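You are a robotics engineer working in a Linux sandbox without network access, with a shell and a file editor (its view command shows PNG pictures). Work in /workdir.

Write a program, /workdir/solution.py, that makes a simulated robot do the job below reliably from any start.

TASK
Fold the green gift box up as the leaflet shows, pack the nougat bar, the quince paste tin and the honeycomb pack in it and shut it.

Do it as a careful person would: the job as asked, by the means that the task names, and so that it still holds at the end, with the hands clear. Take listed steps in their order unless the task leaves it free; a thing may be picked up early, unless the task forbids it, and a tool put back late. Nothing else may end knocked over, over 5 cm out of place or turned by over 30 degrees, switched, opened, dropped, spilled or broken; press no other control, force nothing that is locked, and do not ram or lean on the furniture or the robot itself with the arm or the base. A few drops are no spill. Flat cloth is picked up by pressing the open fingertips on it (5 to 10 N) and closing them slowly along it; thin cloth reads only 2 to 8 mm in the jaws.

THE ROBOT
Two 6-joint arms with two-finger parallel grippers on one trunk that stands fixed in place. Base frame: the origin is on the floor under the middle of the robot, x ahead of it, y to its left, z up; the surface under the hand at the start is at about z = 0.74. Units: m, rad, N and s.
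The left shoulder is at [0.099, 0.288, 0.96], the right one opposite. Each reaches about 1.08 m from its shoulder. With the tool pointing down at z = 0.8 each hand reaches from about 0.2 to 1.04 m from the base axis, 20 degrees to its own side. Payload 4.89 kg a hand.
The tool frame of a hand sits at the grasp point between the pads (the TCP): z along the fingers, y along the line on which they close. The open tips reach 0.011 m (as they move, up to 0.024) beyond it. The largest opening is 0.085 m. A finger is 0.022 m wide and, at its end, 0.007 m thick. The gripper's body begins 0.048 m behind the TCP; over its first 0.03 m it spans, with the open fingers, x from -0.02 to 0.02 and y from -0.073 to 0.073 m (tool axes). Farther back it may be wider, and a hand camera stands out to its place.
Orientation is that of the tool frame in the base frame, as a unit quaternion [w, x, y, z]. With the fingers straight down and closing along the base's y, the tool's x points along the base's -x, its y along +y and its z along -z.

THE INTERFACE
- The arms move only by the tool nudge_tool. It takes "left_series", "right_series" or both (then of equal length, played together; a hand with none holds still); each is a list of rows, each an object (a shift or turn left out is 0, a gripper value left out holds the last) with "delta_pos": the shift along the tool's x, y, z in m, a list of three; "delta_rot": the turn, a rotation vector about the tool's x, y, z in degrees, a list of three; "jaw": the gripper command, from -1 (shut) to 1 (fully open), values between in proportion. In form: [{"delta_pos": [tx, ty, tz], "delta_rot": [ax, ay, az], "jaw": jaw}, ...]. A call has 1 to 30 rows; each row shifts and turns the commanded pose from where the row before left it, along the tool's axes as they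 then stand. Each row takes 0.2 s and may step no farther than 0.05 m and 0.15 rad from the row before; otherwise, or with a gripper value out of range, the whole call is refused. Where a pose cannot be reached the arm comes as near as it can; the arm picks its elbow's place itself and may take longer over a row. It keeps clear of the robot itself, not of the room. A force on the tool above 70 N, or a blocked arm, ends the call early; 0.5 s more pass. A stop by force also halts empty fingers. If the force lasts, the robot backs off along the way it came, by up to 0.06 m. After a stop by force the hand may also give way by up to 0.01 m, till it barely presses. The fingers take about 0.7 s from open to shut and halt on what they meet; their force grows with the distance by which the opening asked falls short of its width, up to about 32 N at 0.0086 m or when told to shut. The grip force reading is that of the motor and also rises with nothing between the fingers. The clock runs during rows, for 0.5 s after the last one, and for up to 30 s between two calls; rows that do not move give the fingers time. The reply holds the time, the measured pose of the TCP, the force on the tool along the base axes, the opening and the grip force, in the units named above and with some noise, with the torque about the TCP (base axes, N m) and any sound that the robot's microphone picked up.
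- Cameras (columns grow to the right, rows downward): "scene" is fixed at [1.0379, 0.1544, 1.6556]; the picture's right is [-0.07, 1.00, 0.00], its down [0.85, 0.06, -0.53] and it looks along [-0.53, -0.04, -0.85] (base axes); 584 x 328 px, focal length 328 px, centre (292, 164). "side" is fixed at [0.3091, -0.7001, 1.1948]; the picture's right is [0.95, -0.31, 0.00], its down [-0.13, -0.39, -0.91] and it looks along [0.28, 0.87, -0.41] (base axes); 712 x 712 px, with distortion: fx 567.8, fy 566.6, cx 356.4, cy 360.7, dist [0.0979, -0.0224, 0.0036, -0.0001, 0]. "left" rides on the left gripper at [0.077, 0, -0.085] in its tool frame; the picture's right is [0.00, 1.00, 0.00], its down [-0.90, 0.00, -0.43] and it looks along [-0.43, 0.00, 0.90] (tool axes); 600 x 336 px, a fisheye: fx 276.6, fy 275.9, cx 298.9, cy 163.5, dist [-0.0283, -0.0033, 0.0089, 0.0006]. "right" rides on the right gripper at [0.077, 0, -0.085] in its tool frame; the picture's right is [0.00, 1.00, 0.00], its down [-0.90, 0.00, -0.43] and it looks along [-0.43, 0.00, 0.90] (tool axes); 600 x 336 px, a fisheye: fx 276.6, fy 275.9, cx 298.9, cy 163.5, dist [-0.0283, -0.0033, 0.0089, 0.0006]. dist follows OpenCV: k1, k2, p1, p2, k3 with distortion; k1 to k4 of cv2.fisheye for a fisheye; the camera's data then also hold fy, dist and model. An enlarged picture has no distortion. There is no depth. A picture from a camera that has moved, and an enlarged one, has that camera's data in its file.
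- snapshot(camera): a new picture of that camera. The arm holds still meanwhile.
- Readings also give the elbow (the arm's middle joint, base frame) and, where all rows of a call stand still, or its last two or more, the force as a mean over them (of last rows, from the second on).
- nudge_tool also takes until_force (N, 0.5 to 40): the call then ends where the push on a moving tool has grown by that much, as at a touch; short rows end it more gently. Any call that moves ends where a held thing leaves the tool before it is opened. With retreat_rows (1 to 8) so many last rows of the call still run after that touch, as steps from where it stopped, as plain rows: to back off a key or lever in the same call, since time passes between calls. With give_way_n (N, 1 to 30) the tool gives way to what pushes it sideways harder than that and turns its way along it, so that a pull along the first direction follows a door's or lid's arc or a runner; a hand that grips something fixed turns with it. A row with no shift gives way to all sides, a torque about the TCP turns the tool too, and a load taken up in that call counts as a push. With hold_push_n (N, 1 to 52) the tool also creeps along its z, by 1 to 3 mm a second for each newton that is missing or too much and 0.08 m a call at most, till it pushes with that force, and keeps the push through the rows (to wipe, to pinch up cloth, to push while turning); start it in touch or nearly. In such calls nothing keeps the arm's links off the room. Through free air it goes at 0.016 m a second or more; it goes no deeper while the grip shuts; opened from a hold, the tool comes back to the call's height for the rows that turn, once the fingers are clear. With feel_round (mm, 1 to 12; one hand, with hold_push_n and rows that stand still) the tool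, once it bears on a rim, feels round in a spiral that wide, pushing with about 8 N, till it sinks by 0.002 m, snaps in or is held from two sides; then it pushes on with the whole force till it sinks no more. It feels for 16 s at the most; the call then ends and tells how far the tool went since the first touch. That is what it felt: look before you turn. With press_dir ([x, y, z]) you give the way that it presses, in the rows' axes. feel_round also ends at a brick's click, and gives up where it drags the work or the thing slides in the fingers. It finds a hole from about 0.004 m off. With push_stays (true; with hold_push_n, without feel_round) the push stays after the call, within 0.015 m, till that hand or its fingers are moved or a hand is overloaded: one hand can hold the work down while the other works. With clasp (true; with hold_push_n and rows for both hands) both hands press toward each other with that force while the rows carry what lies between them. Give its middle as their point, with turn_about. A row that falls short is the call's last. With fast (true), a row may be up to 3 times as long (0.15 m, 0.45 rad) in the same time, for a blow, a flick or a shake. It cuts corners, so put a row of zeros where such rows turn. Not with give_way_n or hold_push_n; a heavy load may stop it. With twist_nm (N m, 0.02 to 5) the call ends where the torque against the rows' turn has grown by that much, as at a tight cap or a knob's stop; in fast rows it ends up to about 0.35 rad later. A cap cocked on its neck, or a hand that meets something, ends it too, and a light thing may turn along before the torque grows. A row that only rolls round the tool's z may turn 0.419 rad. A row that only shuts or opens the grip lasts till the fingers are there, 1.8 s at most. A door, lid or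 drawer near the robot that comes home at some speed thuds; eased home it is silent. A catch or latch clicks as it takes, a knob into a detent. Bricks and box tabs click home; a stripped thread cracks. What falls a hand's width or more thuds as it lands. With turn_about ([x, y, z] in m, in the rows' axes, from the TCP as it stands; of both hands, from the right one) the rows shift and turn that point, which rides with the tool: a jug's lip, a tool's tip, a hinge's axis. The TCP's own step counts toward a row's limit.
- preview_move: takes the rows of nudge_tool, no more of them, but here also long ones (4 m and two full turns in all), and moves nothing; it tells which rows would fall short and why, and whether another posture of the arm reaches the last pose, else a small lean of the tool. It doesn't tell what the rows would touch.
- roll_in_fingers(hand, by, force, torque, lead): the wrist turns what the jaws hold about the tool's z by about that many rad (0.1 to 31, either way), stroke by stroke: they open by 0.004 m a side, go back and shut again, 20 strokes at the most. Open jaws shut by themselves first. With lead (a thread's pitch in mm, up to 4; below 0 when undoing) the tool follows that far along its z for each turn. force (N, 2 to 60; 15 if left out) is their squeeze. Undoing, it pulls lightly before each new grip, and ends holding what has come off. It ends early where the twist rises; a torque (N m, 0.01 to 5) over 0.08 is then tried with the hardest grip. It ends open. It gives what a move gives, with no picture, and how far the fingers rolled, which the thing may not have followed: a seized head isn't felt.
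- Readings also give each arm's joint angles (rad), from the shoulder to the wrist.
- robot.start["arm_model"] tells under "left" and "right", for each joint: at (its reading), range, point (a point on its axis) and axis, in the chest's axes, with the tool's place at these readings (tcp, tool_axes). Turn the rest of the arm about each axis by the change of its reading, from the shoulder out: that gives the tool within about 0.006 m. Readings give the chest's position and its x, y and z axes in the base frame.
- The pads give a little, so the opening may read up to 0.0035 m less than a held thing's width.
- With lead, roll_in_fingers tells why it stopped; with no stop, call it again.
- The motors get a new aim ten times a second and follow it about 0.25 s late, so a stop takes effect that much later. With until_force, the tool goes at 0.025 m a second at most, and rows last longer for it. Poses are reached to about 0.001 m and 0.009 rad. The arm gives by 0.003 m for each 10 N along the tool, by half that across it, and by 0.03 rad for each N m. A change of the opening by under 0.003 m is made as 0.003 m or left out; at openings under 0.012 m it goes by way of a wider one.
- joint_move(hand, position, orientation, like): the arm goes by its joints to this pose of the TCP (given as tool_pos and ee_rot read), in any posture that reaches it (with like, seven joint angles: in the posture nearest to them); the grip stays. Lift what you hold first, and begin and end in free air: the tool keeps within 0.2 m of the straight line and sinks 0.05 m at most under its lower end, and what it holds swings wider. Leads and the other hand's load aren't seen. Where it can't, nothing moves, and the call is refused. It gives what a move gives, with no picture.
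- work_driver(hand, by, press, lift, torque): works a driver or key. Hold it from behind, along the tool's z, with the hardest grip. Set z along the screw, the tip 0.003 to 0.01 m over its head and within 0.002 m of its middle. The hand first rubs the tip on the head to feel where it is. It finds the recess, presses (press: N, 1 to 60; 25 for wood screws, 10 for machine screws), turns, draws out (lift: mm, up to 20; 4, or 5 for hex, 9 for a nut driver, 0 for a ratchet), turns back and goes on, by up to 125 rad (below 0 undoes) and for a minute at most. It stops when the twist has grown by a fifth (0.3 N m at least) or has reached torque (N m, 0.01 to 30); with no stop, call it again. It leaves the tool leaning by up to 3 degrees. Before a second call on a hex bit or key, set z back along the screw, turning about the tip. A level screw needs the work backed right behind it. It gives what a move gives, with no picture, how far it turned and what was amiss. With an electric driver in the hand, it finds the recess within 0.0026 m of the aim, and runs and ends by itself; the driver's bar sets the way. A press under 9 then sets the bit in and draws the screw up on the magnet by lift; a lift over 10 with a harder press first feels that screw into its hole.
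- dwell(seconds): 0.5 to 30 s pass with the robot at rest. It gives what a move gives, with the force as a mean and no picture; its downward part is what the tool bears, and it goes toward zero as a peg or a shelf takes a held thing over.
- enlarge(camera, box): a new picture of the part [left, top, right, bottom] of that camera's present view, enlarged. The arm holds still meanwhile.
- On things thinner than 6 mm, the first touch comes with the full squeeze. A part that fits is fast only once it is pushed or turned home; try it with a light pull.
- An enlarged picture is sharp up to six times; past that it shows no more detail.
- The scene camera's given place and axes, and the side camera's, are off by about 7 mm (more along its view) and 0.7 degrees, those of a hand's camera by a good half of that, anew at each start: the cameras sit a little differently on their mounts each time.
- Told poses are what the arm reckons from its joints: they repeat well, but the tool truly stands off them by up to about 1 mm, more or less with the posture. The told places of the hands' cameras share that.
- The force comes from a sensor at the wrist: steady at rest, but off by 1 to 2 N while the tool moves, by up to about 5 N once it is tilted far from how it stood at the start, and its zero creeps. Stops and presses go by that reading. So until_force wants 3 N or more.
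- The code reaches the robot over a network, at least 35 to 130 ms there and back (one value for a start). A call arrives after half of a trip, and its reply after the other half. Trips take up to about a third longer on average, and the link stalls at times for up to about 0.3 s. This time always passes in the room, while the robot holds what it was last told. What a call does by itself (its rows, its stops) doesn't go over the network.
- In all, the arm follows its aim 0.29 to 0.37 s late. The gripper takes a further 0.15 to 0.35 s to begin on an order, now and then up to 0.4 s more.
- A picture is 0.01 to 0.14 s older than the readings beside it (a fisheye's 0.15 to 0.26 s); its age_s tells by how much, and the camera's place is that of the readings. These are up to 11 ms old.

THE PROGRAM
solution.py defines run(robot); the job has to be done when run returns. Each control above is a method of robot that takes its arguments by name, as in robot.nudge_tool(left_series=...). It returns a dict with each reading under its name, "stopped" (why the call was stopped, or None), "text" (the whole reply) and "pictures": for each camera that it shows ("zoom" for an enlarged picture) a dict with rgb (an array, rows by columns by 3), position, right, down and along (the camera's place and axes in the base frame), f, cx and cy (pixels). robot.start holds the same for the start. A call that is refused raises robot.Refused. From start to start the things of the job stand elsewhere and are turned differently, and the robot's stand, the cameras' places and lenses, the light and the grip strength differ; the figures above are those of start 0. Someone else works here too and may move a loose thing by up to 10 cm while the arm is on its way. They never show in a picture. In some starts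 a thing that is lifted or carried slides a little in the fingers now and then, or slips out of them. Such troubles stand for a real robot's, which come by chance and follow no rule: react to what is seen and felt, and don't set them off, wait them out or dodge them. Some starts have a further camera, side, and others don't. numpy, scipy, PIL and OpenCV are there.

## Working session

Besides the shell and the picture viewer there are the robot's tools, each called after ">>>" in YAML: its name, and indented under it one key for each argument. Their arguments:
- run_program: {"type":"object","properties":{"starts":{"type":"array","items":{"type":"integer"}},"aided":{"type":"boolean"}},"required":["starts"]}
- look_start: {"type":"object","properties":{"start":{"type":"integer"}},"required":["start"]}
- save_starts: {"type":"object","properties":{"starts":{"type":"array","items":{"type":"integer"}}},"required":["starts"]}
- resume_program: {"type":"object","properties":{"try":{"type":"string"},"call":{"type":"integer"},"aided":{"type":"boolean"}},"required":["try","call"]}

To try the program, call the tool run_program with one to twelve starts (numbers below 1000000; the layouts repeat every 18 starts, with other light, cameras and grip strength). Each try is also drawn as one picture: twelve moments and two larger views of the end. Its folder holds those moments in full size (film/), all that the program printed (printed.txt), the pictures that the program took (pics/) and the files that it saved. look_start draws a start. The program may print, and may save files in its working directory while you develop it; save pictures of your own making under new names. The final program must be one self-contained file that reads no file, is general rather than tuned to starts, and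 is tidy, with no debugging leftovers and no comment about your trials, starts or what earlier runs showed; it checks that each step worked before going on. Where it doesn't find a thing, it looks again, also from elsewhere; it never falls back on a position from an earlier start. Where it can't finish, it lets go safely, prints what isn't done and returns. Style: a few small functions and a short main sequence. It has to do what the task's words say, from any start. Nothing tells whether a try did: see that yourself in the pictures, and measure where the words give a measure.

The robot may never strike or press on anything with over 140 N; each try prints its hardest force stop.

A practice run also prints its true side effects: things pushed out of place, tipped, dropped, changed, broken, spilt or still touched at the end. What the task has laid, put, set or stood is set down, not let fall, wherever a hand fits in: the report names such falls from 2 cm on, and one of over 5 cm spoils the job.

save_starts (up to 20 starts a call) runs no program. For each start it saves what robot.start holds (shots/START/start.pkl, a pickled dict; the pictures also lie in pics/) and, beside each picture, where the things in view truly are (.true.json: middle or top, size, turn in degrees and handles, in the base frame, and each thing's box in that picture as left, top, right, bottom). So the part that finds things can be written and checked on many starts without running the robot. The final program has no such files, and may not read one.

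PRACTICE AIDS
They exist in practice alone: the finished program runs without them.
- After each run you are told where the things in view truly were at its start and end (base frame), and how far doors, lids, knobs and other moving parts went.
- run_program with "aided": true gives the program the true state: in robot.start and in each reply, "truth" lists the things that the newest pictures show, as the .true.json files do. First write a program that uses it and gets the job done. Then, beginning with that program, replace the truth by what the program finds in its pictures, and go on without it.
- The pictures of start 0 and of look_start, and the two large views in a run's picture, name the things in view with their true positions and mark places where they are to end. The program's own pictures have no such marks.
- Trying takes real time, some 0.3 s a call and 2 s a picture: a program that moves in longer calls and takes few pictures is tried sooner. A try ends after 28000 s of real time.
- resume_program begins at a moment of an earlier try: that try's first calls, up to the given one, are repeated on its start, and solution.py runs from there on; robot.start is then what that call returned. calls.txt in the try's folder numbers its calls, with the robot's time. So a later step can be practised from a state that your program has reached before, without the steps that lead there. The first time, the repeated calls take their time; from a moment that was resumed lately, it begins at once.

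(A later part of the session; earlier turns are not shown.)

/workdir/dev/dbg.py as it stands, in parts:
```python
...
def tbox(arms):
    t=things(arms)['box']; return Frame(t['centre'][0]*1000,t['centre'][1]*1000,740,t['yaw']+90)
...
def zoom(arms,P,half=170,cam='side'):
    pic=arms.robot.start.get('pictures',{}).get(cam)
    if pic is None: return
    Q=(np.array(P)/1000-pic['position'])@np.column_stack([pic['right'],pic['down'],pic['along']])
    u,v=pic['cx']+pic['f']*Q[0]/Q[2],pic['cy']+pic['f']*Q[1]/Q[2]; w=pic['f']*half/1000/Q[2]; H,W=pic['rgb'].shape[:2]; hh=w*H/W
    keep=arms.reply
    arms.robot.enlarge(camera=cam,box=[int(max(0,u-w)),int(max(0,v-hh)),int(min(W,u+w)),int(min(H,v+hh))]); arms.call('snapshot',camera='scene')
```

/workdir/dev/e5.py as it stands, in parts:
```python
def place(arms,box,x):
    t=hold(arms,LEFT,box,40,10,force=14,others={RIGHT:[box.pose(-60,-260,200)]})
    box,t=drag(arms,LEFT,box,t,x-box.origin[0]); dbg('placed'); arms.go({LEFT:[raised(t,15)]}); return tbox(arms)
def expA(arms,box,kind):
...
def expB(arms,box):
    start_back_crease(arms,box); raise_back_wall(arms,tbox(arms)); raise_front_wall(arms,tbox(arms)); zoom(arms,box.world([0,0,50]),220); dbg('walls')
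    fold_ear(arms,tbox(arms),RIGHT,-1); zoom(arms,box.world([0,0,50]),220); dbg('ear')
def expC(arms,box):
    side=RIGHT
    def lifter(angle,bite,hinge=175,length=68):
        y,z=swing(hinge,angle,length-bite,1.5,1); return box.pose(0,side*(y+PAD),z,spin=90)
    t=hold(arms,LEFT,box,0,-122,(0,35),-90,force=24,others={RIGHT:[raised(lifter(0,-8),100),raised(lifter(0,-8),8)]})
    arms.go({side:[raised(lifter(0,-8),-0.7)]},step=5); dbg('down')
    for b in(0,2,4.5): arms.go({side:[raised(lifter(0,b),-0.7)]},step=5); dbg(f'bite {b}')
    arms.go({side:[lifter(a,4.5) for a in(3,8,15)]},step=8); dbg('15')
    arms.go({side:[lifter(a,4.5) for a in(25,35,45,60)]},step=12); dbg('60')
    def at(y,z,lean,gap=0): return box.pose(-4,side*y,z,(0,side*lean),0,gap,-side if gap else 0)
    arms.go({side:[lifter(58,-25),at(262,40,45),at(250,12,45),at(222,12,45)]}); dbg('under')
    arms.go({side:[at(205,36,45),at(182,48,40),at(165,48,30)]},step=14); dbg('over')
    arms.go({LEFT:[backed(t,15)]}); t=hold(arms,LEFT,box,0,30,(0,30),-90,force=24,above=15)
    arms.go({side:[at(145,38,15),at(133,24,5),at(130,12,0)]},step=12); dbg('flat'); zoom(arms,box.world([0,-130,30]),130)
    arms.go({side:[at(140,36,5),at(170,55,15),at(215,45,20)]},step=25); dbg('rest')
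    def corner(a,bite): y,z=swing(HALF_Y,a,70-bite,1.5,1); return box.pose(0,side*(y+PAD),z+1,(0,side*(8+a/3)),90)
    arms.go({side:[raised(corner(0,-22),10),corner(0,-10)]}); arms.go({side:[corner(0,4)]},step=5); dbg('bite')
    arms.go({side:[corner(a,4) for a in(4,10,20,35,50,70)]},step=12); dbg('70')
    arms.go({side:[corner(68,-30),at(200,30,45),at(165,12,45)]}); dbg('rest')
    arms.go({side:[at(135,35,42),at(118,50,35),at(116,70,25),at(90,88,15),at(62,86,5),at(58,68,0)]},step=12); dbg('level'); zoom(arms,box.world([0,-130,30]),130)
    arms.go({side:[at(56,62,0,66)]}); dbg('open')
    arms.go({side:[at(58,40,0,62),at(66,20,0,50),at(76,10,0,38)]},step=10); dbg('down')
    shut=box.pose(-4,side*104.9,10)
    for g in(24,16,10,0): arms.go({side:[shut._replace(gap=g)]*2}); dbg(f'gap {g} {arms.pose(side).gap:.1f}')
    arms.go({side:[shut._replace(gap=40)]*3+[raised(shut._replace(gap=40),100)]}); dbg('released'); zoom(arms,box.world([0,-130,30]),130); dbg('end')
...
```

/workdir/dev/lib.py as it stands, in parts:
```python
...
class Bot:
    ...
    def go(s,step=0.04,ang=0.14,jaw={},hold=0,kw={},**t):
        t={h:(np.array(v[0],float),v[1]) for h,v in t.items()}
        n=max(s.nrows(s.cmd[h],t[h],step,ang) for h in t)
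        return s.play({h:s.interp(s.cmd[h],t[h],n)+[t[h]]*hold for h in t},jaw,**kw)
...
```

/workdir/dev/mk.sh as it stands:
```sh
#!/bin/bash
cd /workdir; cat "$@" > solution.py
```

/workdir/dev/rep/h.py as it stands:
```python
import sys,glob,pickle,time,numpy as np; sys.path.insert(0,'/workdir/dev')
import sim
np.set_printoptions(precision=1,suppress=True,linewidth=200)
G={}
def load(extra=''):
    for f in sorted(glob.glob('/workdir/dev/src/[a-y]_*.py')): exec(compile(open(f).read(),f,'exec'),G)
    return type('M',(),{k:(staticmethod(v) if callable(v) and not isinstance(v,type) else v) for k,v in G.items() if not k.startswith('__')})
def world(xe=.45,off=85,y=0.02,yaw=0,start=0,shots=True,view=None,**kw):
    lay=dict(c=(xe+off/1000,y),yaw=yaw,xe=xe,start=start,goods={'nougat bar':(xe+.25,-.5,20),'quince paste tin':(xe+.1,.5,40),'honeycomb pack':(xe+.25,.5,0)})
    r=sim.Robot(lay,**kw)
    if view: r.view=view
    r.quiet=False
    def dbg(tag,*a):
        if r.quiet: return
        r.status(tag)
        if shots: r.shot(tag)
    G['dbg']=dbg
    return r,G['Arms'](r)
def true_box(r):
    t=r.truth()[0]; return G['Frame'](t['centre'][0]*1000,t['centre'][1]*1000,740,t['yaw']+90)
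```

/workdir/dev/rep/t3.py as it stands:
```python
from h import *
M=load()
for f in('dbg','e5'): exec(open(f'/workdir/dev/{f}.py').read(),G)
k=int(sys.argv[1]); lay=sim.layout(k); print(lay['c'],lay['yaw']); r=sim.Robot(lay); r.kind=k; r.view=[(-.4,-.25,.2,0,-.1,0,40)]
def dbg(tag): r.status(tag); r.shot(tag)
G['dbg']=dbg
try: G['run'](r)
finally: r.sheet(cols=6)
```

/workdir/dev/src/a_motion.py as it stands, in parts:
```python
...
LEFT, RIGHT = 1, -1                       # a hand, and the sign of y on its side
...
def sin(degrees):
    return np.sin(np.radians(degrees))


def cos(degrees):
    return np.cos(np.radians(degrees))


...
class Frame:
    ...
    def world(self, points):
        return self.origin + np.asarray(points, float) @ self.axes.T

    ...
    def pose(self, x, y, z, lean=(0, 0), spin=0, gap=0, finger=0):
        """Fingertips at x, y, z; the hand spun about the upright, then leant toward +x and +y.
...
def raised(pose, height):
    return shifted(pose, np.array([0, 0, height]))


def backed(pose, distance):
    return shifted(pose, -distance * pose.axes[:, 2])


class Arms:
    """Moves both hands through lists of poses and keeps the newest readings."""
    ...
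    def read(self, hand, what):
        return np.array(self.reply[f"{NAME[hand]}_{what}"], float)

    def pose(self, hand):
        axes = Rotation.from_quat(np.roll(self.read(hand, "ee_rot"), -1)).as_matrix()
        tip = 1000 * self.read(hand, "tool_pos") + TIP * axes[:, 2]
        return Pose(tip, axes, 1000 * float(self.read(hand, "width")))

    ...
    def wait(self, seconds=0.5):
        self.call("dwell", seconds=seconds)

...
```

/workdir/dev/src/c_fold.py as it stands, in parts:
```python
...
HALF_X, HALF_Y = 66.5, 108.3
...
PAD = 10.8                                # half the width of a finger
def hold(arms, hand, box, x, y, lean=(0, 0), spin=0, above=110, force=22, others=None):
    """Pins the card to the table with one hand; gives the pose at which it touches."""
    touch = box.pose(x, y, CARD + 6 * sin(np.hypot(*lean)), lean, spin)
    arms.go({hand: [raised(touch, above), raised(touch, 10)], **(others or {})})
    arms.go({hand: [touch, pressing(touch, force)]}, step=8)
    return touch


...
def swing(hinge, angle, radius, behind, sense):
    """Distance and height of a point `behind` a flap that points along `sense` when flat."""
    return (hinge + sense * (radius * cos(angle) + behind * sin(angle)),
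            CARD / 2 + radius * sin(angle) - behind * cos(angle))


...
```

View /workdir/pics/rep.png

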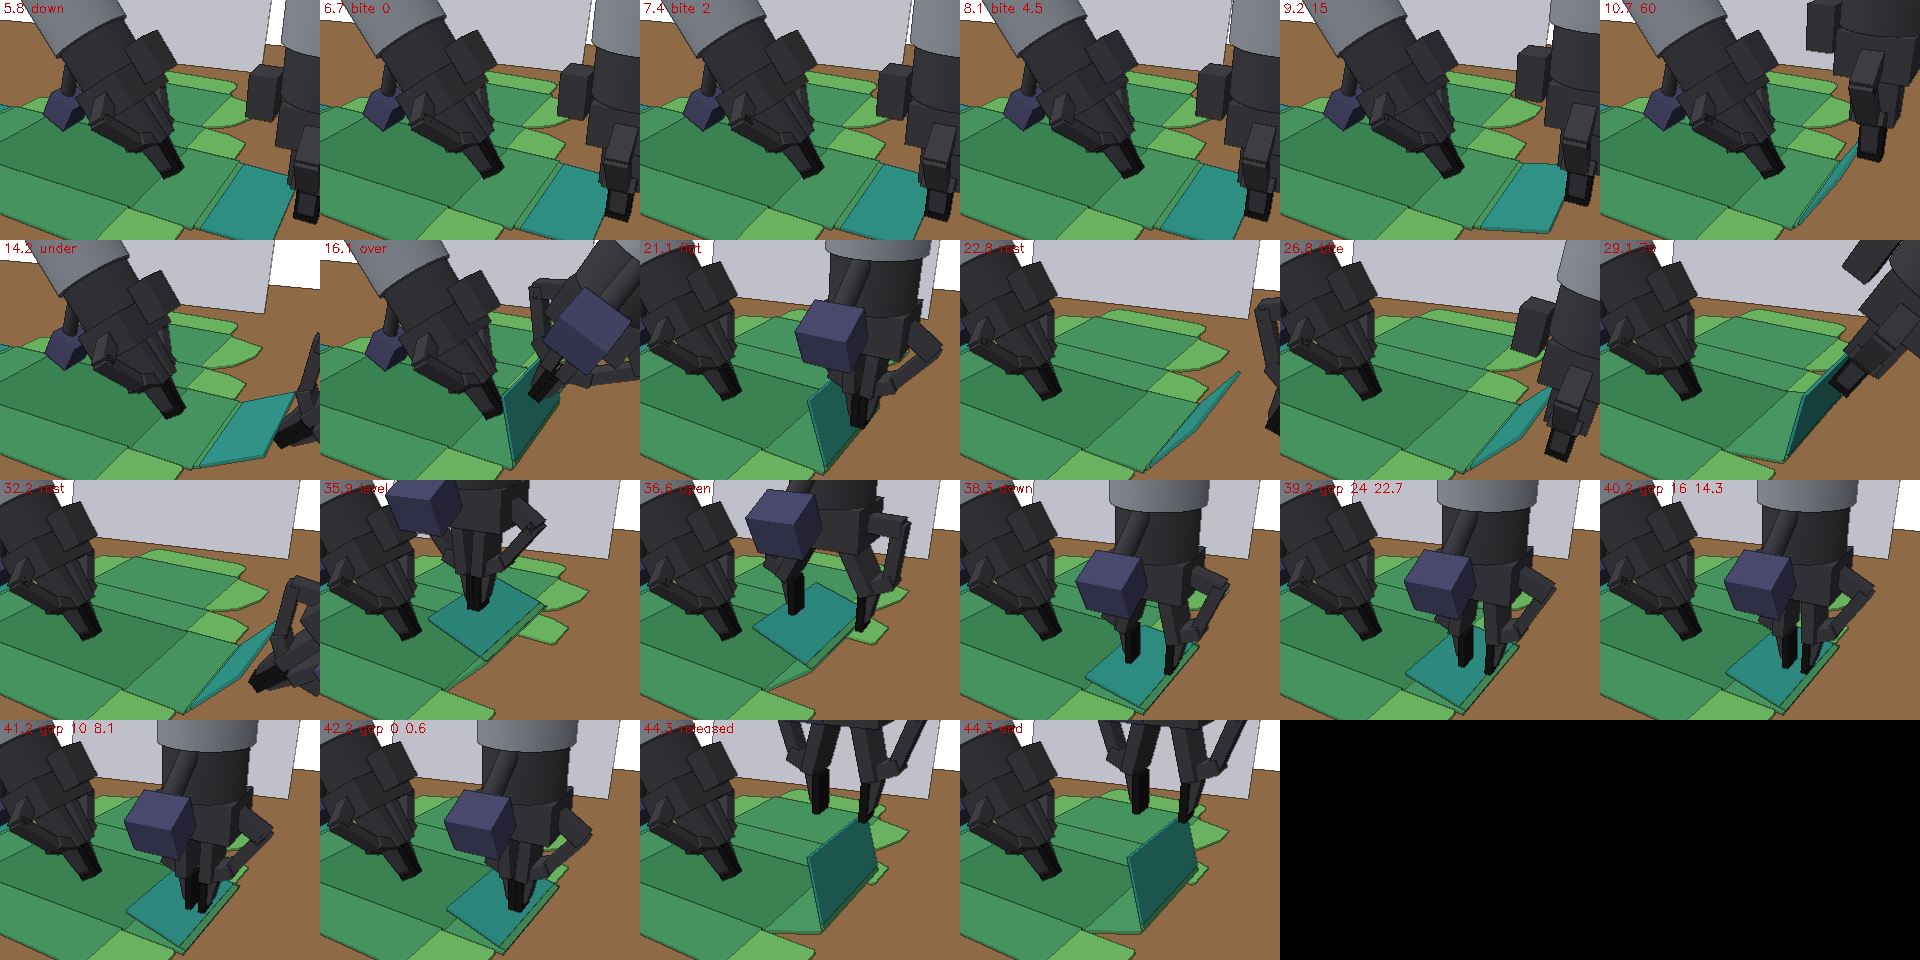

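```bash
cd /workdir; python3 - <<'E'
p='dev/e5.py'; s=open(p).read()
i=s.index("def expC"); s=s[:i]+'''def roll(arms,box,side):
    def at(y,z,lean,gap=0): return box.pose(-4,side*y,z,(0,side*lean),0,gap,-side if gap else 0)
    arms.go({side:[at(56,62,0,66)]}); dbg('open')
    arms.go({side:[at(58,40,0,62),at(66,20,0,50),at(76,10,0,38)]},step=10); dbg('down')
    shut=box.pose(-4,side*104.9,10)
    for g in(24,16,10,0): arms.go({side:[shut._replace(gap=g)]*2}); dbg(f'gap {g} {arms.pose(side).gap:.1f}')
    arms.go({side:[shut._replace(gap=40)]*3+[raised(shut._replace(gap=40),100)]}); dbg('released'); zoom(arms,box.world([0,-130,30]),130); dbg('end')
def bite(arms,side,lifter,angles):
    arms.go({side:[raised(lifter(0,-8),-0.5)]},step=5); dbg('down')
    for b in(0,2,4.5): arms.go({side:[raised(lifter(0,b),-0.5)]},step=5); dbg(f'bite {b}')
    for A in angles: arms.go({side:[lifter(a,4.5) for a in A]},step=10); dbg(f'lift {A[-1]}')
def expC(arms,box):
    side=RIGHT
    def lifter(angle,bite,hinge=175,length=68):
        y,z=swing(hinge,angle,length-bite,1.5,1); return box.pose(0,side*(y+PAD),z,spin=90)
    def at(y,z,lean): return box.pose(-4,side*y,z,(0,side*lean))
    t=hold(arms,LEFT,box,0,-122,(0,35),-90,force=24,others={RIGHT:[raised(lifter(0,-8),100),raised(lifter(0,-8),8)]})
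    bite(arms,side,lifter,[(3,8,15),(25,35,45,60)])
    arms.go({side:[lifter(58,-25),at(270,40,45),at(262,12,45)]}); dbg('rest')
    arms.go({side:[at(232,14,45),at(210,42,45),at(184,56,35),at(165,56,25)]},step=14); dbg('over')
    arms.go({side:[at(200,56,35),at(250,40,45)]}); dbg('rest')
    arms.go({LEFT:[backed(t,15)]}); t=hold(arms,LEFT,box,0,30,(0,30),-90,force=24,above=15)
    arms.go({side:[at(225,30,45),at(184,56,35),at(160,60,20),at(135,48,5),at(126,30,0),at(126,12,0)]},step=14); dbg('flat'); zoom(arms,box.world([0,-130,30]),130)
    arms.go({side:[at(130,50,0),at(170,75,15),at(235,55,20)]},step=25); dbg('rest')
    def corner(a,bite): y,z=swing(HALF_Y,a,69-bite,1.5,1); return box.pose(0,side*(y+PAD),z+1,(0,side*(8+a/3)),90)
    arms.go({side:[raised(corner(0,-30),40),raised(corner(0,-22),10),corner(0,-10)]}); arms.go({side:[corner(0,4)]},step=5); dbg('bite')
    arms.go({side:[corner(a,4) for a in(4,10,20,35,50,70)]},step=12); dbg('70')
    arms.go({side:[corner(68,-30),at(200,30,45),at(165,12,45)]}); dbg('rest')
    arms.go({side:[at(135,35,42),at(118,50,35),at(116,70,25),at(90,88,15),at(62,86,5),at(58,68,0)]},step=12); dbg('level'); zoom(arms,box.world([0,-130,30]),130)
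    roll(arms,box,side)
def expD(arms,box):
    side=RIGHT
    def lifter(angle,bite):
        y,z=swing(HALF_Y,angle,134.7-bite,1.5,1); return box.pose(0,side*(y+PAD),z,spin=90)
    def at(y,z,lean): return box.pose(-4,side*y,z,(0,side*lean))
    t=hold(arms,LEFT,box,0,30,(0,20),-90,force=24,others={RIGHT:[raised(lifter(0,-8),100),raised(lifter(0,-8),8)]})
    bite(arms,side,lifter,[(2,5,8),(14,20),(30,40,50)])
    arms.go({side:[lifter(48,-30),at(290,60,50),at(280,12,50)]}); dbg('rest')
    arms.go({side:[at(235,12,50),at(215,40,50),at(185,65,48),at(150,80,45),at(120,84,42)]},step=20); dbg('upright'); zoom(arms,box.world([0,-130,50]),150)
    arms.go({side:[at(*p) for p in ((100,100,35),(73,103,22),(62,86,10),(58,68,0))]},step=12); dbg('level'); zoom(arms,box.world([0,-130,30]),130)
    roll(arms,box,side)
def expE(arms,box):
    def front(angle,bite):
        x,z=swing(-HALF_X,angle,65-bite,1.5,-1); return box.pose(x-PAD,-55,z)
    def back(angle,bite):
        x,z=swing(HALF_X,angle,253-bite,1.5,1); return box.pose(x+PAD,-30,z)
    t=hold(arms,LEFT,box,10,60,(0,20),force=24,others={RIGHT:[raised(front(0,-8),100),raised(front(0,-8),8)]})
    bite(arms,RIGHT,front,[(3,8,15),(25,35,45,60)])
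    arms.go({RIGHT:[front(58,-25),raised(front(58,-25),80),raised(back(0,-8),80),raised(back(0,-8),8)]}); dbg('rest')
    bite(arms,RIGHT,back,[(1,2,4),(8,12),(20,30)])
    arms.go({RIGHT:[back(28,-25)]}); dbg('rest')
def run(robot):
    global dbg
    arms=Arms(robot); ARMS.append(arms)
    if 'dbg' not in globals(): dbg=real_dbg
    box=tbox(arms)
    C={0:(450,82),1:(672,16),3:(648,-67),7:(575,-1),11:(626,-46),15:(657,-16)}
    k=min(C,key=lambda k:np.linalg.norm(box.origin[:2]-C[k])); print('kind',k,box.origin,box.yaw)
    try:
        if k==0: arms.go({LEFT:[box.pose(22,60,120)]}); expA(arms,box,0)
        elif k==15: expA(arms,place(arms,box,XE[15]+94),1)
        elif k==11: expB(arms,place(arms,box,XE[11]+94))
        elif k==3: expC(arms,box)
        elif k==7: expD(arms,box)
        else: expE(arms,box)
    except Trouble as e: print('TROUBLE',e); dbg('end')
'''
open(p,'w').write(s)
E
cd dev/rep; for k in 3 7 1; do python3 t3.py $k | cut -c1-170 | grep -v '^     touch: L_pad~[a-zA-Z]* [0-9.]*$'; cp /workdir/pics/rep.png /workdir/pics/rep$k.png; done
```

```text
[0.648, -0.067] -7.0
kind 3 [648. -67. 740.] -7.0
[6s] down |  | box [0.6481, -0.0668, 0.7415] -7.0 0.0
     touch: L_pad~ROW 33.8, R_pad~table 24.5
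[7s] bite 0 |  | box [0.6481, -0.0667, 0.7415] -7.0 0.0
     touch: L_pad~ROW 33.1, R_pad~table 15.8
[7s] bite 2 |  | box [0.6481, -0.0666, 0.7415] -7.0 0.0
     touch: L_pad~ROW 32.9, R_pad~table 2.2, R_pad~RIW 7.6
[8s] bite 4.5 |  | box [0.6483, -0.0654, 0.7415] -7.0 0.0
     touch: R_pad~table 3.0, L_pad~ROW 32.7, R_pad~RIW 14.8
[9s] lift 15 | RWT=8 RIW=7 | box [0.6484, -0.0651, 0.7415] -7.0 0.0
     touch: L_pad~ROW 31.7, R_pad~RIW 14.2
[11s] lift 60 | RWT=46 RIW=14 | box [0.6484, -0.0648, 0.7415] -7.0 0.0
     touch: L_pad~ROW 31.9, R_pad~RIW 13.1
[15s] rest | RWT=21 RIW=1 | box [0.6483, -0.0651, 0.7415] -7.0 0.0
[17s] over | ROW=2 RWT=93 RIW=10 | box [0.6484, -0.0647, 0.7415] -7.1 0.0
     touch: L_pad~ROW 33.6, R_bracket~RIW 16.0, R_pad~RIW 2.8
[19s] rest | RWT=47 RIW=3 | box [0.6484, -0.0649, 0.7415] -7.1 0.0
     touch: L_pad~ROW 32.1, R_pad~RIW 2.0
[25s] flat | RWT=156 RIW=14 | box [0.6485, -0.0641, 0.7415] -7.2 0.0
     touch: L_pad~ROW 6.7, L_pad~box 32.5, R_bracket~RIW 1.6, R_pad~RIW 4.2
[27s] rest | RWT=81 RIW=3 | box [0.6485, -0.064, 0.7415] -7.2 0.0
     touch: L_pad~box 31.6, R_pad~RIW 2.5
[31s] bite | RWT=88 RIW=3 | box [0.6484, -0.0639, 0.7415] -7.1 0.0
     touch: L_pad~box 31.5, R_pad~table 2.1, R_link~RIW 1.9
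[34s] 70 | ROW=7 RWT=111 RIW=5 | box [0.6484, -0.0638, 0.7415] -7.1 0.0
     touch: L_pad~box 31.4, R_link~RIW 0.8, R_pad~RIW 3.4
[37s] rest | LOW=1 RWT=18 RIW=-2 | box [0.6494, -0.0502, 0.7415] -9.1 0.0
     touch: L_pad~box 38.4, R_pad~RIW 61.2, L inner wall~HP 0.4
[40s] level | RWT=21 | box [0.6494, -0.0504, 0.7415] -9.1 0.0
[41s] open | RWT=22 | box [0.6494, -0.0504, 0.7415] -9.1 0.0
[43s] down | RWT=23 | box [0.6495, -0.0505, 0.7415] -9.1 0.0
[44s] gap 24 22.5 | RWT=24 | box [0.6495, -0.0505, 0.7415] -9.1 0.0
[45s] gap 16 14.3 | RWT=24 | box [0.6495, -0.0505, 0.7415] -9.1 0.0
[45s] gap 10 8.1 | RWT=25 | box [0.6495, -0.0505, 0.7415] -9.1 0.0
[46s] gap 0 0.6 | ROW=1 RWT=25 | box [0.6495, -0.0505, 0.7415] -9.1 0.0
[48s] released | ROW=1 RWT=26 | box [0.6495, -0.0505, 0.7415] -9.1 0.0
[48s] end | ROW=1 RWT=26 | box [0.6495, -0.0505, 0.7415] -9.1 0.0
[0.575, -0.001] 31.0
kind 7 [575.  -1. 740.] 31.0
[6s] down |  | box [0.575, -0.001, 0.7415] 31.0 0.0
     touch: L_pad~box 29.3, R_pad~table 24.5
[7s] bite 0 |  | box [0.5749, -0.0009, 0.7415] 31.0 0.0
     touch: L_pad~box 28.9, R_pad~table 1.8
[8s] bite 2 |  | box [0.5749, -0.0009, 0.7415] 31.0 0.0
     touch: L_pad~box 28.9, R_pad~RIW 8.4, R_pad~table 2.0
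[9s] bite 4.5 |  | box [0.5742, 0.0002, 0.7415] 31.0 0.0
     touch: L_pad~box 28.8, R_pad~RIW 15.3, R_pad~table 7.5
[10s] lift 8 | ROW=4 RWT=4 RIW=4 | box [0.5741, 0.0005, 0.7415] 31.0 0.0
     touch: L_pad~box 28.0, R_pad~RIW 15.9
[11s] lift 20 | ROW=11 RWT=10 RIW=9 | box [0.574, 0.0006, 0.7415] 31.0 0.0
     touch: L_pad~box 28.0, R_pad~RIW 11.8
[13s] lift 50 | ROW=39 RWT=11 RIW=10 | box [0.574, 0.0007, 0.7415] 31.0 0.0
     touch: L_pad~box 28.2, R_pad~RIW 6.3
[17s] rest | ROW=14 | box [0.574, 0.0007, 0.7415] 31.0 0.0
[20s] upright | ROW=83 RWT=4 RIW=4 | box [0.5739, 0.0007, 0.7415] 31.0 0.0
     touch: L_pad~box 28.6, R_bracket~RIW 1.9, R_pad~RIW 2.4
[22s] level | ROW=129 RWT=4 RIW=3 | box [0.5739, 0.0008, 0.7415] 31.0 0.0
     touch: L_pad~box 28.6, R_pad~RIW 2.3
[23s] open | ROW=132 RWT=2 RIW=2 | box [0.5739, 0.0008, 0.7415] 31.0 0.0
     touch: L_pad~box 28.7, R_pad~RIW 3.2, R_pad~ROW 2.6, R_pad~RWT 2.4
[25s] down | ROW=136 RWT=21 RIW=11 | box [0.574, 0.0008, 0.7415] 31.0 0.0
     touch: L_pad~box 28.7, R_pad~RIW 6.2, R_knuckle~RIW 7.3, R_pad~RWT 2.8, R_pad~ROW 2.3, R_bracket~RWT 2.9, R_bracket~ROW 3.3
[25s] gap 24 25.4 | ROW=135 RWT=15 RIW=2 | box [0.5739, 0.0008, 0.7415] 31.0 0.0
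     touch: L_pad~box 28.8, R_knuckle~RIW 8.0, R_pad~ROW 12.0
[26s] gap 16 15.8 | ROW=133 RWT=14 RIW=2 | box [0.5739, 0.0008, 0.7415] 31.0 0.0
     touch: L_pad~box 28.7, R_pad~ROW 9.2, R_knuckle~RIW 3.5, R_knuckle~RWT 2.6
[27s] gap 10 8.3 | ROW=130 RWT=13 RIW=1 | box [0.5739, 0.0009, 0.7415] 31.0 0.0
     touch: L_pad~box 28.8, R_pad~ROW 6.7, R_knuckle~RWT 1.8
[28s] gap 0 3.5 | ROW=127 RWT=13 RIW=1 | box [0.5739, 0.0009, 0.7415] 31.0 0.0
     touch: L_pad~box 28.8, R_pad~ROW 5.4, R_knuckle~RWT 1.6
[31s] released | ROW=99 RWT=12 RIW=1 | box [0.5734, 0.0017, 0.7415] 30.9 0.0
     touch: L_pad~box 29.2, R_pad~ROW 15.1, R_knuckle~RWT 2.1, R_knuckle~RIW 3.7, R_pad~RIW 1.5
[31s] end | ROW=99 RWT=12 RIW=1 | box [0.5734, 0.0017, 0.7415] 30.9 0.0
[0.672, 0.016] -31.0
kind 1 [672.  16. 740.] -31.0
[5s] down |  | box [0.672, 0.0159, 0.7415] -31.0 0.0
     touch: L_pad~box 25.3, R_pad~table 24.5
[6s] bite 0 |  | box [0.672, 0.0159, 0.7415] -31.0 0.0
     touch: L_pad~box 24.9, R_pad~table 2.2
[7s] bite 2 |  | box [0.6724, 0.0156, 0.7415] -30.9 0.0
     touch: L_pad~box 27.7, R_pad~FW 7.4, R_pad~table 6.3
[8s] bite 4.5 |  | box [0.6737, 0.0153, 0.7415] -30.3 0.0
     touch: R_pad~table 7.2, L_pad~box 27.5, R_pad~FW 10.7
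[9s] lift 15 | FW=1 | box [0.6742, 0.0148, 0.7415] -30.0 0.0
     touch: L_pad~box 25.5, R_pad~FW 9.7
[11s] lift 60 |  | box [0.6741, 0.0149, 0.7415] -30.0 0.0
[14s] rest |  | box [0.6741, 0.0149, 0.7415] -30.0 0.0
     WARN {'reach right': (np.float64(0.005), [0.947, -0.184, 0.843], [0.11, 1.4, 0.03, 1.43, 1.57, 0.65])}
[15s] down |  | box [0.6741, 0.0149, 0.7415] -29.9 0.0
     touch: L_pad~box 24.9, R_pad~table 24.5
[16s] bite 0 |  | box [0.6736, 0.0155, 0.7415] -30.1 0.0
     touch: L_pad~box 27.7, R_pad~table 14.6, R_pad~TF 10.8
[17s] bite 2 |  | box [0.6728, 0.0164, 0.7415] -30.3 0.0
     touch: L_pad~box 24.7, R_pad~TF 14.1, R_pad~table 5.9
[18s] bite 4.5 |  | box [0.6717, 0.0176, 0.7415] -30.5 0.0
     touch: L_pad~box 26.1, R_pad~TF 18.8, R_pad~table 5.9
[19s] lift 4 | BW=2 lid=3 | box [0.6715, 0.0181, 0.7415] -30.6 0.0
     touch: L_pad~box 24.5, R_pad~TF 17.7
[20s] lift 12 | BW=5 lid=9 TF=1 | box [0.6713, 0.0184, 0.7415] -30.7 0.0
     touch: L_pad~box 24.5, R_pad~TF 15.3
[22s] lift 30 |  | box [0.6712, 0.0185, 0.7415] -30.8 0.0
     touch: L_pad~box 24.9, R_pad~TF 11.6
[23s] rest |  | box [0.6712, 0.0185, 0.7415] -30.8 0.0
```

```bash
cd /workdir; python3 - <<'E'
p='dev/e5.py'; s=open(p).read()
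i=s.index("    def corner(a,bite)"); j=s.index("def expD")
s=s[:i]+'''    arms.go({side:[at(184,56,20),at(160,60,10),at(135,48,5),at(126,30,0),at(126,8,0),at(126,5,0)]},step=14); arms.wait(2); dbg('flat2')
    arms.go({side:[at(130,50,0),at(170,75,15),at(235,55,20)]},step=25); dbg('rest')
    grab=box.pose(-4,side*178,42,gap=60)
    arms.go({side:[at(235,110,10),raised(grab,70),grab,grab._replace(gap=0),grab._replace(gap=0)]}); dbg(f'grabbed {arms.pose(side).gap:.1f}')
    def up(a,lean): y,z=swing(HALF_Y,a,68,0,1); return box.pose(-4,side*(y-42*sin(lean)),z+42*cos(lean),(0,-side*lean))
    arms.go({side:[up(a,a/4) for a in(10,25,40,55,70,85,100)]},step=14); dbg('100')
    arms.go({side:[up(60,10),up(60,10)._replace(gap=50),raised(up(60,10)._replace(gap=50),60)]}); dbg('rest')
'''+s[j:]
s=s.replace("box.pose(x-PAD,-55,z)","box.pose(x-PAD,-30,z)").replace("t=hold(arms,LEFT,box,10,60,(0,20),force=24,others={RIGHT:[raised(front","t=hold(arms,LEFT,box,25,-30,(0,20),force=26,others={RIGHT:[raised(front")
s=s.replace("raised(front(58,-25),80),raised(back(0,-8),80)","raised(front(58,-25),80),box.pose(-100,-220,130),box.pose(200,-220,130),raised(back(0,-8),60)")
open(p,'w').write(s)
E
cd dev/rep; for k in 3 1 11; do python3 t3.py $k | cut -c1-170 | grep -v '^     touch: L_pad~[a-zA-Z]* [0-9.]*$' | tail -16; done; cd /workdir; dev/mk.sh dev/src/a_motion.py dev/src/c_fold.py dev/dbg.py dev/e5.py
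```

```text
[19s] rest | RWT=47 RIW=3 | box [0.6484, -0.0649, 0.7415] -7.1 0.0
     touch: L_pad~ROW 32.1, R_pad~RIW 2.0
[25s] flat | RWT=156 RIW=14 | box [0.6485, -0.0641, 0.7415] -7.2 0.0
     touch: L_pad~ROW 6.7, L_pad~box 32.5, R_bracket~RIW 1.6, R_pad~RIW 4.2
[27s] rest | RWT=81 RIW=3 | box [0.6485, -0.064, 0.7415] -7.2 0.0
     touch: L_pad~box 31.6, R_pad~RIW 2.5
[32s] flat2 | RWT=155 RIW=24 | box [0.6485, -0.064, 0.7415] -7.2 0.0
     touch: L_pad~box 31.5, R_bracket~RIW 1.2, R_pad~RIW 4.8
[34s] rest | RWT=81 RIW=9 | box [0.6485, -0.064, 0.7415] -7.1 0.0
     touch: L_pad~box 31.5, R_pad~RIW 1.9
[36s] grabbed 3.3 | RWT=71 RIW=16 | box [0.6484, -0.0646, 0.7415] -7.1 0.0
     touch: L_pad~box 32.4, R_pad~RIW 59.0
[39s] 100 | LFE=1 LBE=1 LOW=1 ROW=97 RWT=17 | box [0.6482, -0.0647, 0.7427] -7.1 0.7
     touch: L_pad~box 39.1, R_pad~RIW 57.0
[41s] rest | LFE=1 LBE=1 ROW=49 RWT=31 RIW=8 | box [0.6483, -0.0647, 0.7415] -7.1 0.0
     touch: L_pad~box 35.3, R_pad~RIW 55.8
     WARN {'arms w1-w2': np.float64(0.026), 'arms w1-w3': np.float64(-0.006), 'arms w2-w2': np.float64(0.028), 'arms w2-w3': np.float64(-0.004)}
[17s] down | FW=24 | box [0.6736, 0.0149, 0.7415] -31.0 0.0
     touch: L_pad~box 26.9, R_pad~table 24.5
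[18s] bite 0 | FW=23 | box [0.6734, 0.015, 0.7415] -31.0 0.0
     touch: L_pad~box 26.9, R_pad~table 14.6, R_pad~TF 8.6
[18s] bite 2 | FW=23 | box [0.6725, 0.0154, 0.7415] -31.0 0.0
     touch: R_pad~table 3.5, L_pad~box 26.9, R_pad~TF 13.8
[19s] bite 4.5 | FW=23 | box [0.6712, 0.0161, 0.7415] -31.0 0.0
     touch: R_pad~table 6.5, L_pad~box 26.8, R_pad~TF 19.1
[20s] lift 4 | FW=22 BW=2 lid=3 | box [0.6708, 0.0163, 0.7415] -31.0 0.0
     touch: L_pad~box 26.8, R_pad~TF 18.1
[22s] lift 12 | FW=22 BW=5 lid=9 TF=2 | box [0.6704, 0.0163, 0.7415] -30.9 0.0
     touch: L_pad~box 26.8, R_pad~TF 16.4
[24s] lift 30 | FW=21 | box [0.6704, 0.0163, 0.7415] -30.9 0.0
     touch: L_pad~box 26.9, R_pad~TF 12.4
[25s] rest | FW=21 | box [0.6704, 0.0163, 0.7415] -30.9 0.0
[27s] under | BW=19 lid=-1 | box [0.605, -0.0448, 0.7415] -2.5 0.0
[30s] 126 | BW=120 lid=9 TF=1 | box [0.6054, -0.0446, 0.7415] -2.2 0.0
     touch: L_pad~box 22.2, R_bracket~TF 1.7, R_pad~TF 1.4
[33s] released | BW=52 lid=2 | box [0.6053, -0.0447, 0.7415] -2.3 0.0
     touch: L_pad~box 22.3, R_pad~TF 0.7, R_bracket~TF 0.3
[40s] under | BW=46 | box [0.6063, -0.0453, 0.7415] -2.4 0.0
[43s] 170 | FW=119 BW=45 | box [0.607, -0.0453, 0.7415] -2.1 0.0
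     touch: L_pad~box 26.8, R_bracket~FW 5.5, R_pad~FW 5.0
[45s] released | FW=60 BW=44 lid=-1 | box [0.6069, -0.0453, 0.7415] -2.0 0.0
     touch: L_pad~box 26.6, R_pad~FW 4.0, R_bracket~FW 0.4
[45s] walls | FW=60 BW=44 lid=-1 | box [0.6069, -0.0453, 0.7415] -2.0 0.0
[53s] ear | FW=28 BW=40 lid=-1 RFE=161 | box [0.6112, -0.0444, 0.7415] 1.1 0.0
     touch: L_pad~box 27.4, R_pad~RFE 26.7, R_knuckle~RFE 29.6, R_link~RFE 18.0, R_coupler~RFE 12.1
[55s] released | FW=29 BW=39 lid=-1 RFE=84 | box [0.6112, -0.0447, 0.7415] 1.1 0.0
     touch: L_pad~box 26.5, R_pad~RFE 1.0, R_link~RFE 5.4
[55s] ear | FW=29 BW=39 lid=-1 RFE=84 | box [0.6112, -0.0447, 0.7415] 1.1 0.0
```

>>> run_program:
  starts: [0,15,11,3,7,1,33]
  aided: true

```text
start 0: the program ran to its end; ended at 59 s after 44 calls; force stops 0; side effects: gift box is still touched; picture: runs/008_start0/film.png
truly, at the start (base frame, m): green gift box middle [0.45, 0.082, 0.741], turned -84.0 degrees; nougat bar middle [0.539, -0.22, 0.749], turned 166.0 degrees; green gift box inside top [0.454, 0.083, 0.743], turned -84.0 degrees; quince paste tin middle [0.46, 0.486, 0.749], turned -146.0 degrees; honeycomb pack middle [0.398, 0.383, 0.749], turned -177.0 degrees; green gift box right back ear middle [0.561, -0.042, 0.741], turned to 0.0 degrees (shut 90.0, open 0.0); green gift box right outer wall middle [0.465, -0.058, 0.741], turned to 0.0 degrees (shut 90.0, open 0.0); green gift box right wall top middle [0.468, -0.094, 0.741], turned to 0.0 degrees (shut 90.0, open 0.0); green gift box right lid wing middle [0.66, -0.018, 0.741], turned to 0.0 degrees (shut 90.0, open 0.0); green gift box right inner wall middle [0.472, -0.129, 0.741], turned to 0.0 degrees (shut 90.0, open 0.0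); green gift box back wall middle [0.549, 0.092, 0.741], turned to -0.0 degrees (shut 90.0, open 0.0); green gift box lid middle [0.646, 0.102, 0.741], turned to -0.0 degrees (shut 90.0, open 0.0); green gift box right front ear middle [0.367, -0.062, 0.741], turned to -0.0 degrees (shut 90.0, open 0.0); green gift box left lid wing middle [0.635, 0.223, 0.741], turned to 0.0 degrees (shut 90.0, open 0.0); green gift box left back ear middle [0.534, 0.226, 0.741], turned to 0.0 degrees (shut 90.0, open 0.0); green gift box left inner wall middle [0.429, 0.293, 0.741], turned to 0.0 degrees (shut 90.0, open 0.0)
truly, at the end (base frame, m): green gift box middle [0.452, 0.081, 0.741], turned -83.0 degrees; nougat bar middle [0.539, -0.22, 0.749], turned 166.0 degrees; green gift box inside top [0.456, 0.082, 0.743], turned -83.0 degrees; quince paste tin middle [0.46, 0.486, 0.749], turned -146.0 degrees; honeycomb pack middle [0.398, 0.383, 0.749], turned -177.0 degrees; green gift box front wall middle [0.375, 0.072, 0.772], turned to 69.8 degrees (shut 90.0, open 0.0); green gift box left outer wall middle [0.436, 0.221, 0.742], turned to 0.0 degrees (shut 90.0, open 0.0); green gift box right front ear middle [0.39, -0.062, 0.771], turned to -0.9 degrees (shut 90.0, open 0.0); green gift box back wall middle [0.551, 0.093, 0.741], turned to 0.0 degrees (shut 90.0, open 0.0); green gift box left back ear middle [0.534, 0.227, 0.742], turned to 0.0 degrees (shut 90.0, open 0.0); green gift box left wall top middle [0.432, 0.257, 0.742], turned to -0.0 degrees (shut 90.0, open 0.0); green gift box left front ear middle [0.359, 0.206, 0.771], turned to -0.9 degrees (shut 90.0, open 0.0); green gift box left inner wall middle [0.428, 0.292, 0.742], turned to -0.0 degrees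 (shut 90.0, open 0.0); green gift box right outer wall middle [0.468, -0.059, 0.742], turned to 0.0 degrees (shut 90.0, open 0.0); green gift box right wall top middle [0.472, -0.094, 0.742], turned to -0.0 degrees (shut 90.0, open 0.0); green gift box left lid wing middle [0.635, 0.225, 0.742], turned to 0.0 degrees (shut 90.0, open 0.0)
truly, parts that move: green gift box right back ear turns from 90 (shut) to 0 (open) degrees: 0 at the start, 0 to 0 on the way, 0 at the end; green gift box right outer wall turns from 90 (shut) to 0 (open) degrees: 0 at the start, 0 to 0 on the way, 0 at the end; green gift box right wall top turns from 90 (shut) to 0 (open) degrees: 0 at the start, 0 to 0 on the way, -0 at the end; green gift box right lid wing turns from 90 (shut) to 0 (open) degrees: 0 at the start, 0 to 0 on the way, 0 at the end; green gift box right inner wall turns from 90 (shut) to 0 (open) degrees: 0 at the start, 0 to 0 on the way, -0 at the end; green gift box back wall turns from 90 (shut) to 0 (open) degrees: -0 at the start, -0 to -0 on the way, 0 at the end; green gift box lid turns from 90 (shut) to 0 (open) degrees: -0 at the start, -0 to -0 on the way, -0 at the end; green gift box right front ear turns from 90 (shut) to 0 (open) degrees: -0 at the start, -5.7 to -0 on the way, -0.9 at the end
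kind 0 [450.  82. 740.] 6.0
[13s] cmd 120 Fn -1.66 | FW=114 | [0.452, 0.082, 0.741] 7.0 0 L [-0.9  2.6 24.5] R [-2.4 -0.4 -0.9]
[16s] cmd 40 Fn 1.34 | FW=60 | [0.452, 0.082, 0.741] 7.0 0 L [-1.1  2.6 24.7] R [ 3.3 -1.  -0.9]
[18s] cmd 60 Fn 1.44 | FW=62 | [0.452, 0.082, 0.741] 7.0 0 L [-1.1  2.5 24.6] R [ 2.4 -0.9 -1.1]
[20s] cmd 64 Fn 0.95 | FW=66 | [0.452, 0.082, 0.741] 7.0 0 L [-1.   2.5 24.6] R [ 2.2 -1.5 -1.9]
[22s] cmd 68 Fn 1.01 | FW=69 | [0.452, 0.082, 0.741] 7.0 0 L [-1.   2.4 24.6] R [ 1.8 -0.7 -1.4]
[24s] cmd 74 Fn 1.02 | FW=74 | [0.452, 0.082, 0.741] 7.0 0 L [-1.   2.4 24.6] R [ 1.9 -1.5 -2.2]
[26s] cmd 84 Fn 0.95 | FW=83 | [0.452, 0.081, 0.741] 7.0 0 L [-1.   2.4 24.6] R [ 1.2 -1.1 -1.2]
[28s] cmd 96 Fn 0.68 | FW=93 | [0.452, 0.081, 0.741] 7.0 0 L [-1.   2.4 24.6] R [ 0.6 -0.7 -1.2]
[30s] cmd 35 Fn 1.42 | FW=60 | [0.452, 0.081, 0.741] 7.0 0 L [-1.   2.4 24.6] R [ 3.2 -1.3 -0.4]
[37s] rev 67.6 Fn -0.70 | FW=60 | [0.452, 0.081, 0.741] 7.0 0 L [-1.   2.2 24.6] R [-0.8  1.4 -0.3]
[39s] rev 59.6 Fn -0.34 | FW=60 | [0.452, 0.081, 0.741] 7.0 0 L [-1.   2.2 24.6] R [-0.6  1.4  0.1]
[40s] rev 54.6 Fn -0.54 | FW=56 | [0.452, 0.081, 0.741] 7.0 0 L [-1.   2.2 24.5] R [-0.8  1.6 -0.1]
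[42s] rev 47.6 Fn 0.04 | FW=50 | [0.452, 0.081, 0.741] 7.0 0 L [-0.9  2.2 24.6] R [-0.3  1.7  0.2]
[45s] rev 34.6 Fn 0.43 | FW=39 | [0.452, 0.081, 0.741] 7.0 0 L [-0.9  2.2 24.6] R [0.  1.4 0.4]
[47s] rev 71.6 Fn -1.43 | FW=46 | [0.452, 0.081, 0.741] 7.0 0 L [-1.   2.1 24.6] R [-1.6  1.6 -0.3]
[53s] cmd 92 | FW=90 | [0.452, 0.081, 0.741] 7.0 0 L [-2.2  0.5 24.8] R [-0.1 -0.5 -2. ]
[55s] cmd 35 | FW=60 | [0.452, 0.081, 0.741] 7.0 0 L [-2.5  0.6 25.2] R [ 3.3 -1.  -0.8]
[57s] cmd 145 | FW=138 LFE=-5 RFE=-5 | [0.452, 0.081, 0.741] 7.0 0 L [-1.8  0.8 24.4] R [-4.9 -1.2  5.5]
[59s] cmd 50 | FW=70 LFE=-1 RFE=-1 | [0.452, 0.081, 0.741] 7.0 0 L [-2.5  1.1 25.1] R [ 3.2 -0.8 -0.9]

start 15: the program ran to its end; ended at 68 s after 35 calls; force stops 0; side effects: gift box is still touched; picture: runs/008_start15/film.png
truly, at the start (base frame, m): green gift box middle [0.657, -0.016, 0.741], turned -96.0 degrees; nougat bar middle [0.561, -0.32, 0.749], turned -175.0 degrees; green gift box inside top [0.661, -0.016, 0.743], turned -96.0 degrees; quince paste tin middle [0.556, 0.386, 0.749], turned 123.0 degrees; honeycomb pack middle [0.702, 0.372, 0.749], turned -176.0 degrees; green gift box right front ear middle [0.545, -0.139, 0.741], turned to -0.0 degrees (shut 90.0, open 0.0); green gift box right outer wall middle [0.641, -0.156, 0.741], turned to 0.0 degrees (shut 90.0, open 0.0); green gift box right wall top middle [0.637, -0.192, 0.741], turned to 0.0 degrees (shut 90.0, open 0.0); green gift box right inner wall middle [0.633, -0.227, 0.741], turned to 0.0 degrees (shut 90.0, open 0.0); green gift box right back ear middle [0.739, -0.161, 0.741], turned to 0.0 degrees (shut 90.0, open 0.0); green gift box front wall middle [0.559, -0.005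, 0.741], turned to 0.0 degrees (shut 90.0, open 0.0); green gift box back wall middle [0.755, -0.027, 0.741], turned to -0.0 degrees (shut 90.0, open 0.0); green gift box left inner wall middle [0.68, 0.195, 0.741], turned to 0.0 degrees (shut 90.0, open 0.0); green gift box left wall top middle [0.676, 0.16, 0.741], turned to 0.0 degrees (shut 90.0, open 0.0); green gift box right lid wing middle [0.84, -0.158, 0.741], turned to 0.0 degrees (shut 90.0, open 0.0); green gift box left front ear middle [0.575, 0.129, 0.741], turned to -0.0 degrees (shut 90.0, open 0.0)
truly, at the end (base frame, m): green gift box middle [0.588, -0.01, 0.741], turned -95.0 degrees; nougat bar middle [0.561, -0.32, 0.749], turned -175.0 degrees; green gift box inside top [0.592, -0.011, 0.743], turned -95.0 degrees; quince paste tin middle [0.556, 0.386, 0.749], turned 123.0 degrees; honeycomb pack middle [0.702, 0.372, 0.749], turned -176.0 degrees; green gift box front wall middle [0.489, -0.002, 0.742], turned to 0.9 degrees (shut 90.0, open 0.0); green gift box left outer wall middle [0.599, 0.13, 0.741], turned to 0.0 degrees (shut 90.0, open 0.0); green gift box right front ear middle [0.479, -0.137, 0.742], turned to 0.0 degrees (shut 90.0, open 0.0); green gift box back wall middle [0.686, -0.018, 0.742], turned to 0.0 degrees (shut 90.0, open 0.0); green gift box left back ear middle [0.696, 0.116, 0.742], turned to 0.0 degrees (shut 90.0, open 0.0); green gift box left wall top middle [0.602, 0.166, 0.741], turned to 0.0 degrees (shut 90.0, open 0.0); green gift box left front ear middle [0.501, 0.132, 0.742], turned to 0.0 degrees (shut 90.0, open 0.0); green gift box left inner wall middle [0.605, 0.201, 0.742], turned to -0.0 degrees (shut 90.0, open 0.0); green gift box right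 outer wall middle [0.576, -0.151, 0.742], turned to 0.0 degrees (shut 90.0, open 0.0); green gift box right wall top middle [0.573, -0.187, 0.742], turned to -0.0 degrees (shut 90.0, open 0.0); green gift box left lid wing middle [0.794, 0.095, 0.742], turned to 0.0 degrees (shut 90.0, open 0.0)
truly, parts that move: green gift box right front ear turns from 90 (shut) to 0 (open) degrees: -0 at the start, -0 to -0 on the way, 0 at the end; green gift box right outer wall turns from 90 (shut) to 0 (open) degrees: 0 at the start, 0 to 0 on the way, 0 at the end; green gift box right wall top turns from 90 (shut) to 0 (open) degrees: 0 at the start, 0 to 0 on the way, -0 at the end; green gift box right inner wall turns from 90 (shut) to 0 (open) degrees: 0 at the start, 0 to 0 on the way, -0 at the end; green gift box right back ear turns from 90 (shut) to 0 (open) degrees: 0 at the start, 0 to 0 on the way, 0 at the end; green gift box front wall turns from 90 (shut) to 0 (open) degrees: 0 at the start, 0 to 0.9 on the way, 0.9 at the end; green gift box back wall turns from 90 (shut) to 0 (open) degrees: -0 at the start, -0 to -0 on the way, 0 at the end; green gift box left inner wall turns from 90 (shut) to 0 (open) degrees: 0 at the start, 0 to 0 on the way, -0 at the end
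kind 15 [657. -16. 740.] -6.0
[8s] placed |  | [0.584, -0.009, 0.741] -6.0 0 L [ 3.   0.9 14. ] R [-0.2  0.   0.4]
[18s] cmd 92 | FW=1 | [0.588, -0.01, 0.741] -5.0 0 L [ 0.8  3.1 15.1] R [0.4 0.3 0.2]
[20s] cmd 25 | FW=1 | [0.588, -0.01, 0.741] -5.0 0 L [ 1.1  2.9 14.9] R [0.4 0.5 0.4]
[30s] cmd 92 Fn 0.60 | FW=1 | [0.588, -0.01, 0.741] -5.0 0 L [ 0.9  2.7 15. ] R [0.7 0.3 0.3]
[32s] cmd 25 | FW=1 | [0.588, -0.01, 0.741] -5.0 0 L [ 0.4  2.9 15.6] R [0.3 1.  0.5]
[34s] cmd 92 | FW=1 | [0.588, -0.01, 0.741] -5.0 0 L [ 0.5  3.  15.2] R [0.4 0.5 0.4]
[36s] cmd 25 | FW=1 | [0.588, -0.01, 0.741] -5.0 0 L [ 0.7  2.6 15.3] R [0.6 1.  0.7]
[37s] cmd 92 | FW=1 | [0.588, -0.01, 0.741] -5.0 0 L [ 0.4  3.2 15.2] R [0.4 0.8 0.8]
[39s] cmd 25 | FW=1 | [0.588, -0.01, 0.741] -5.0 0 L [ 0.7  2.5 15.3] R [0.5 1.3 0.6]
[42s] cmd 110 Fn -0.04 | FW=1 | [0.588, -0.01, 0.741] -5.0 0 L [ 0.8  2.6 15.1] R [0.2 0.8 0.5]
[44s] cmd 44.0 | FW=1 | [0.588, -0.01, 0.741] -5.0 0 L [ 0.9  2.5 15.2] R [0.9 0.8 0.5]
[47s] cmd 125 Fn -0.28 | FW=1 | [0.588, -0.01, 0.741] -5.0 0 L [ 0.7  2.5 15.1] R [0.  0.3 0.4]
[49s] cmd 50.0 | FW=1 | [0.588, -0.01, 0.741] -5.0 0 L [ 1.1  2.7 14.7] R [0.8 0.9 0.6]
[52s] cmd 140 Fn -0.29 | FW=1 | [0.588, -0.01, 0.741] -5.0 0 L [ 0.7  2.5 15.1] R [0.  0.2 0.4]
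[54s] cmd 56.0 | FW=1 | [0.588, -0.01, 0.741] -5.0 0 L [ 0.9  2.3 14.7] R [0.6 1.  0. ]
[57s] cmd 155 Fn -0.48 | FW=1 | [0.588, -0.01, 0.741] -5.0 0 L [ 0.6  2.3 15.1] R [0.4 0.2 0.7]
[59s] cmd 62.0 | FW=1 | [0.588, -0.01, 0.741] -5.0 0 L [ 1.   2.3 14.5] R [0.5 0.8 0.3]
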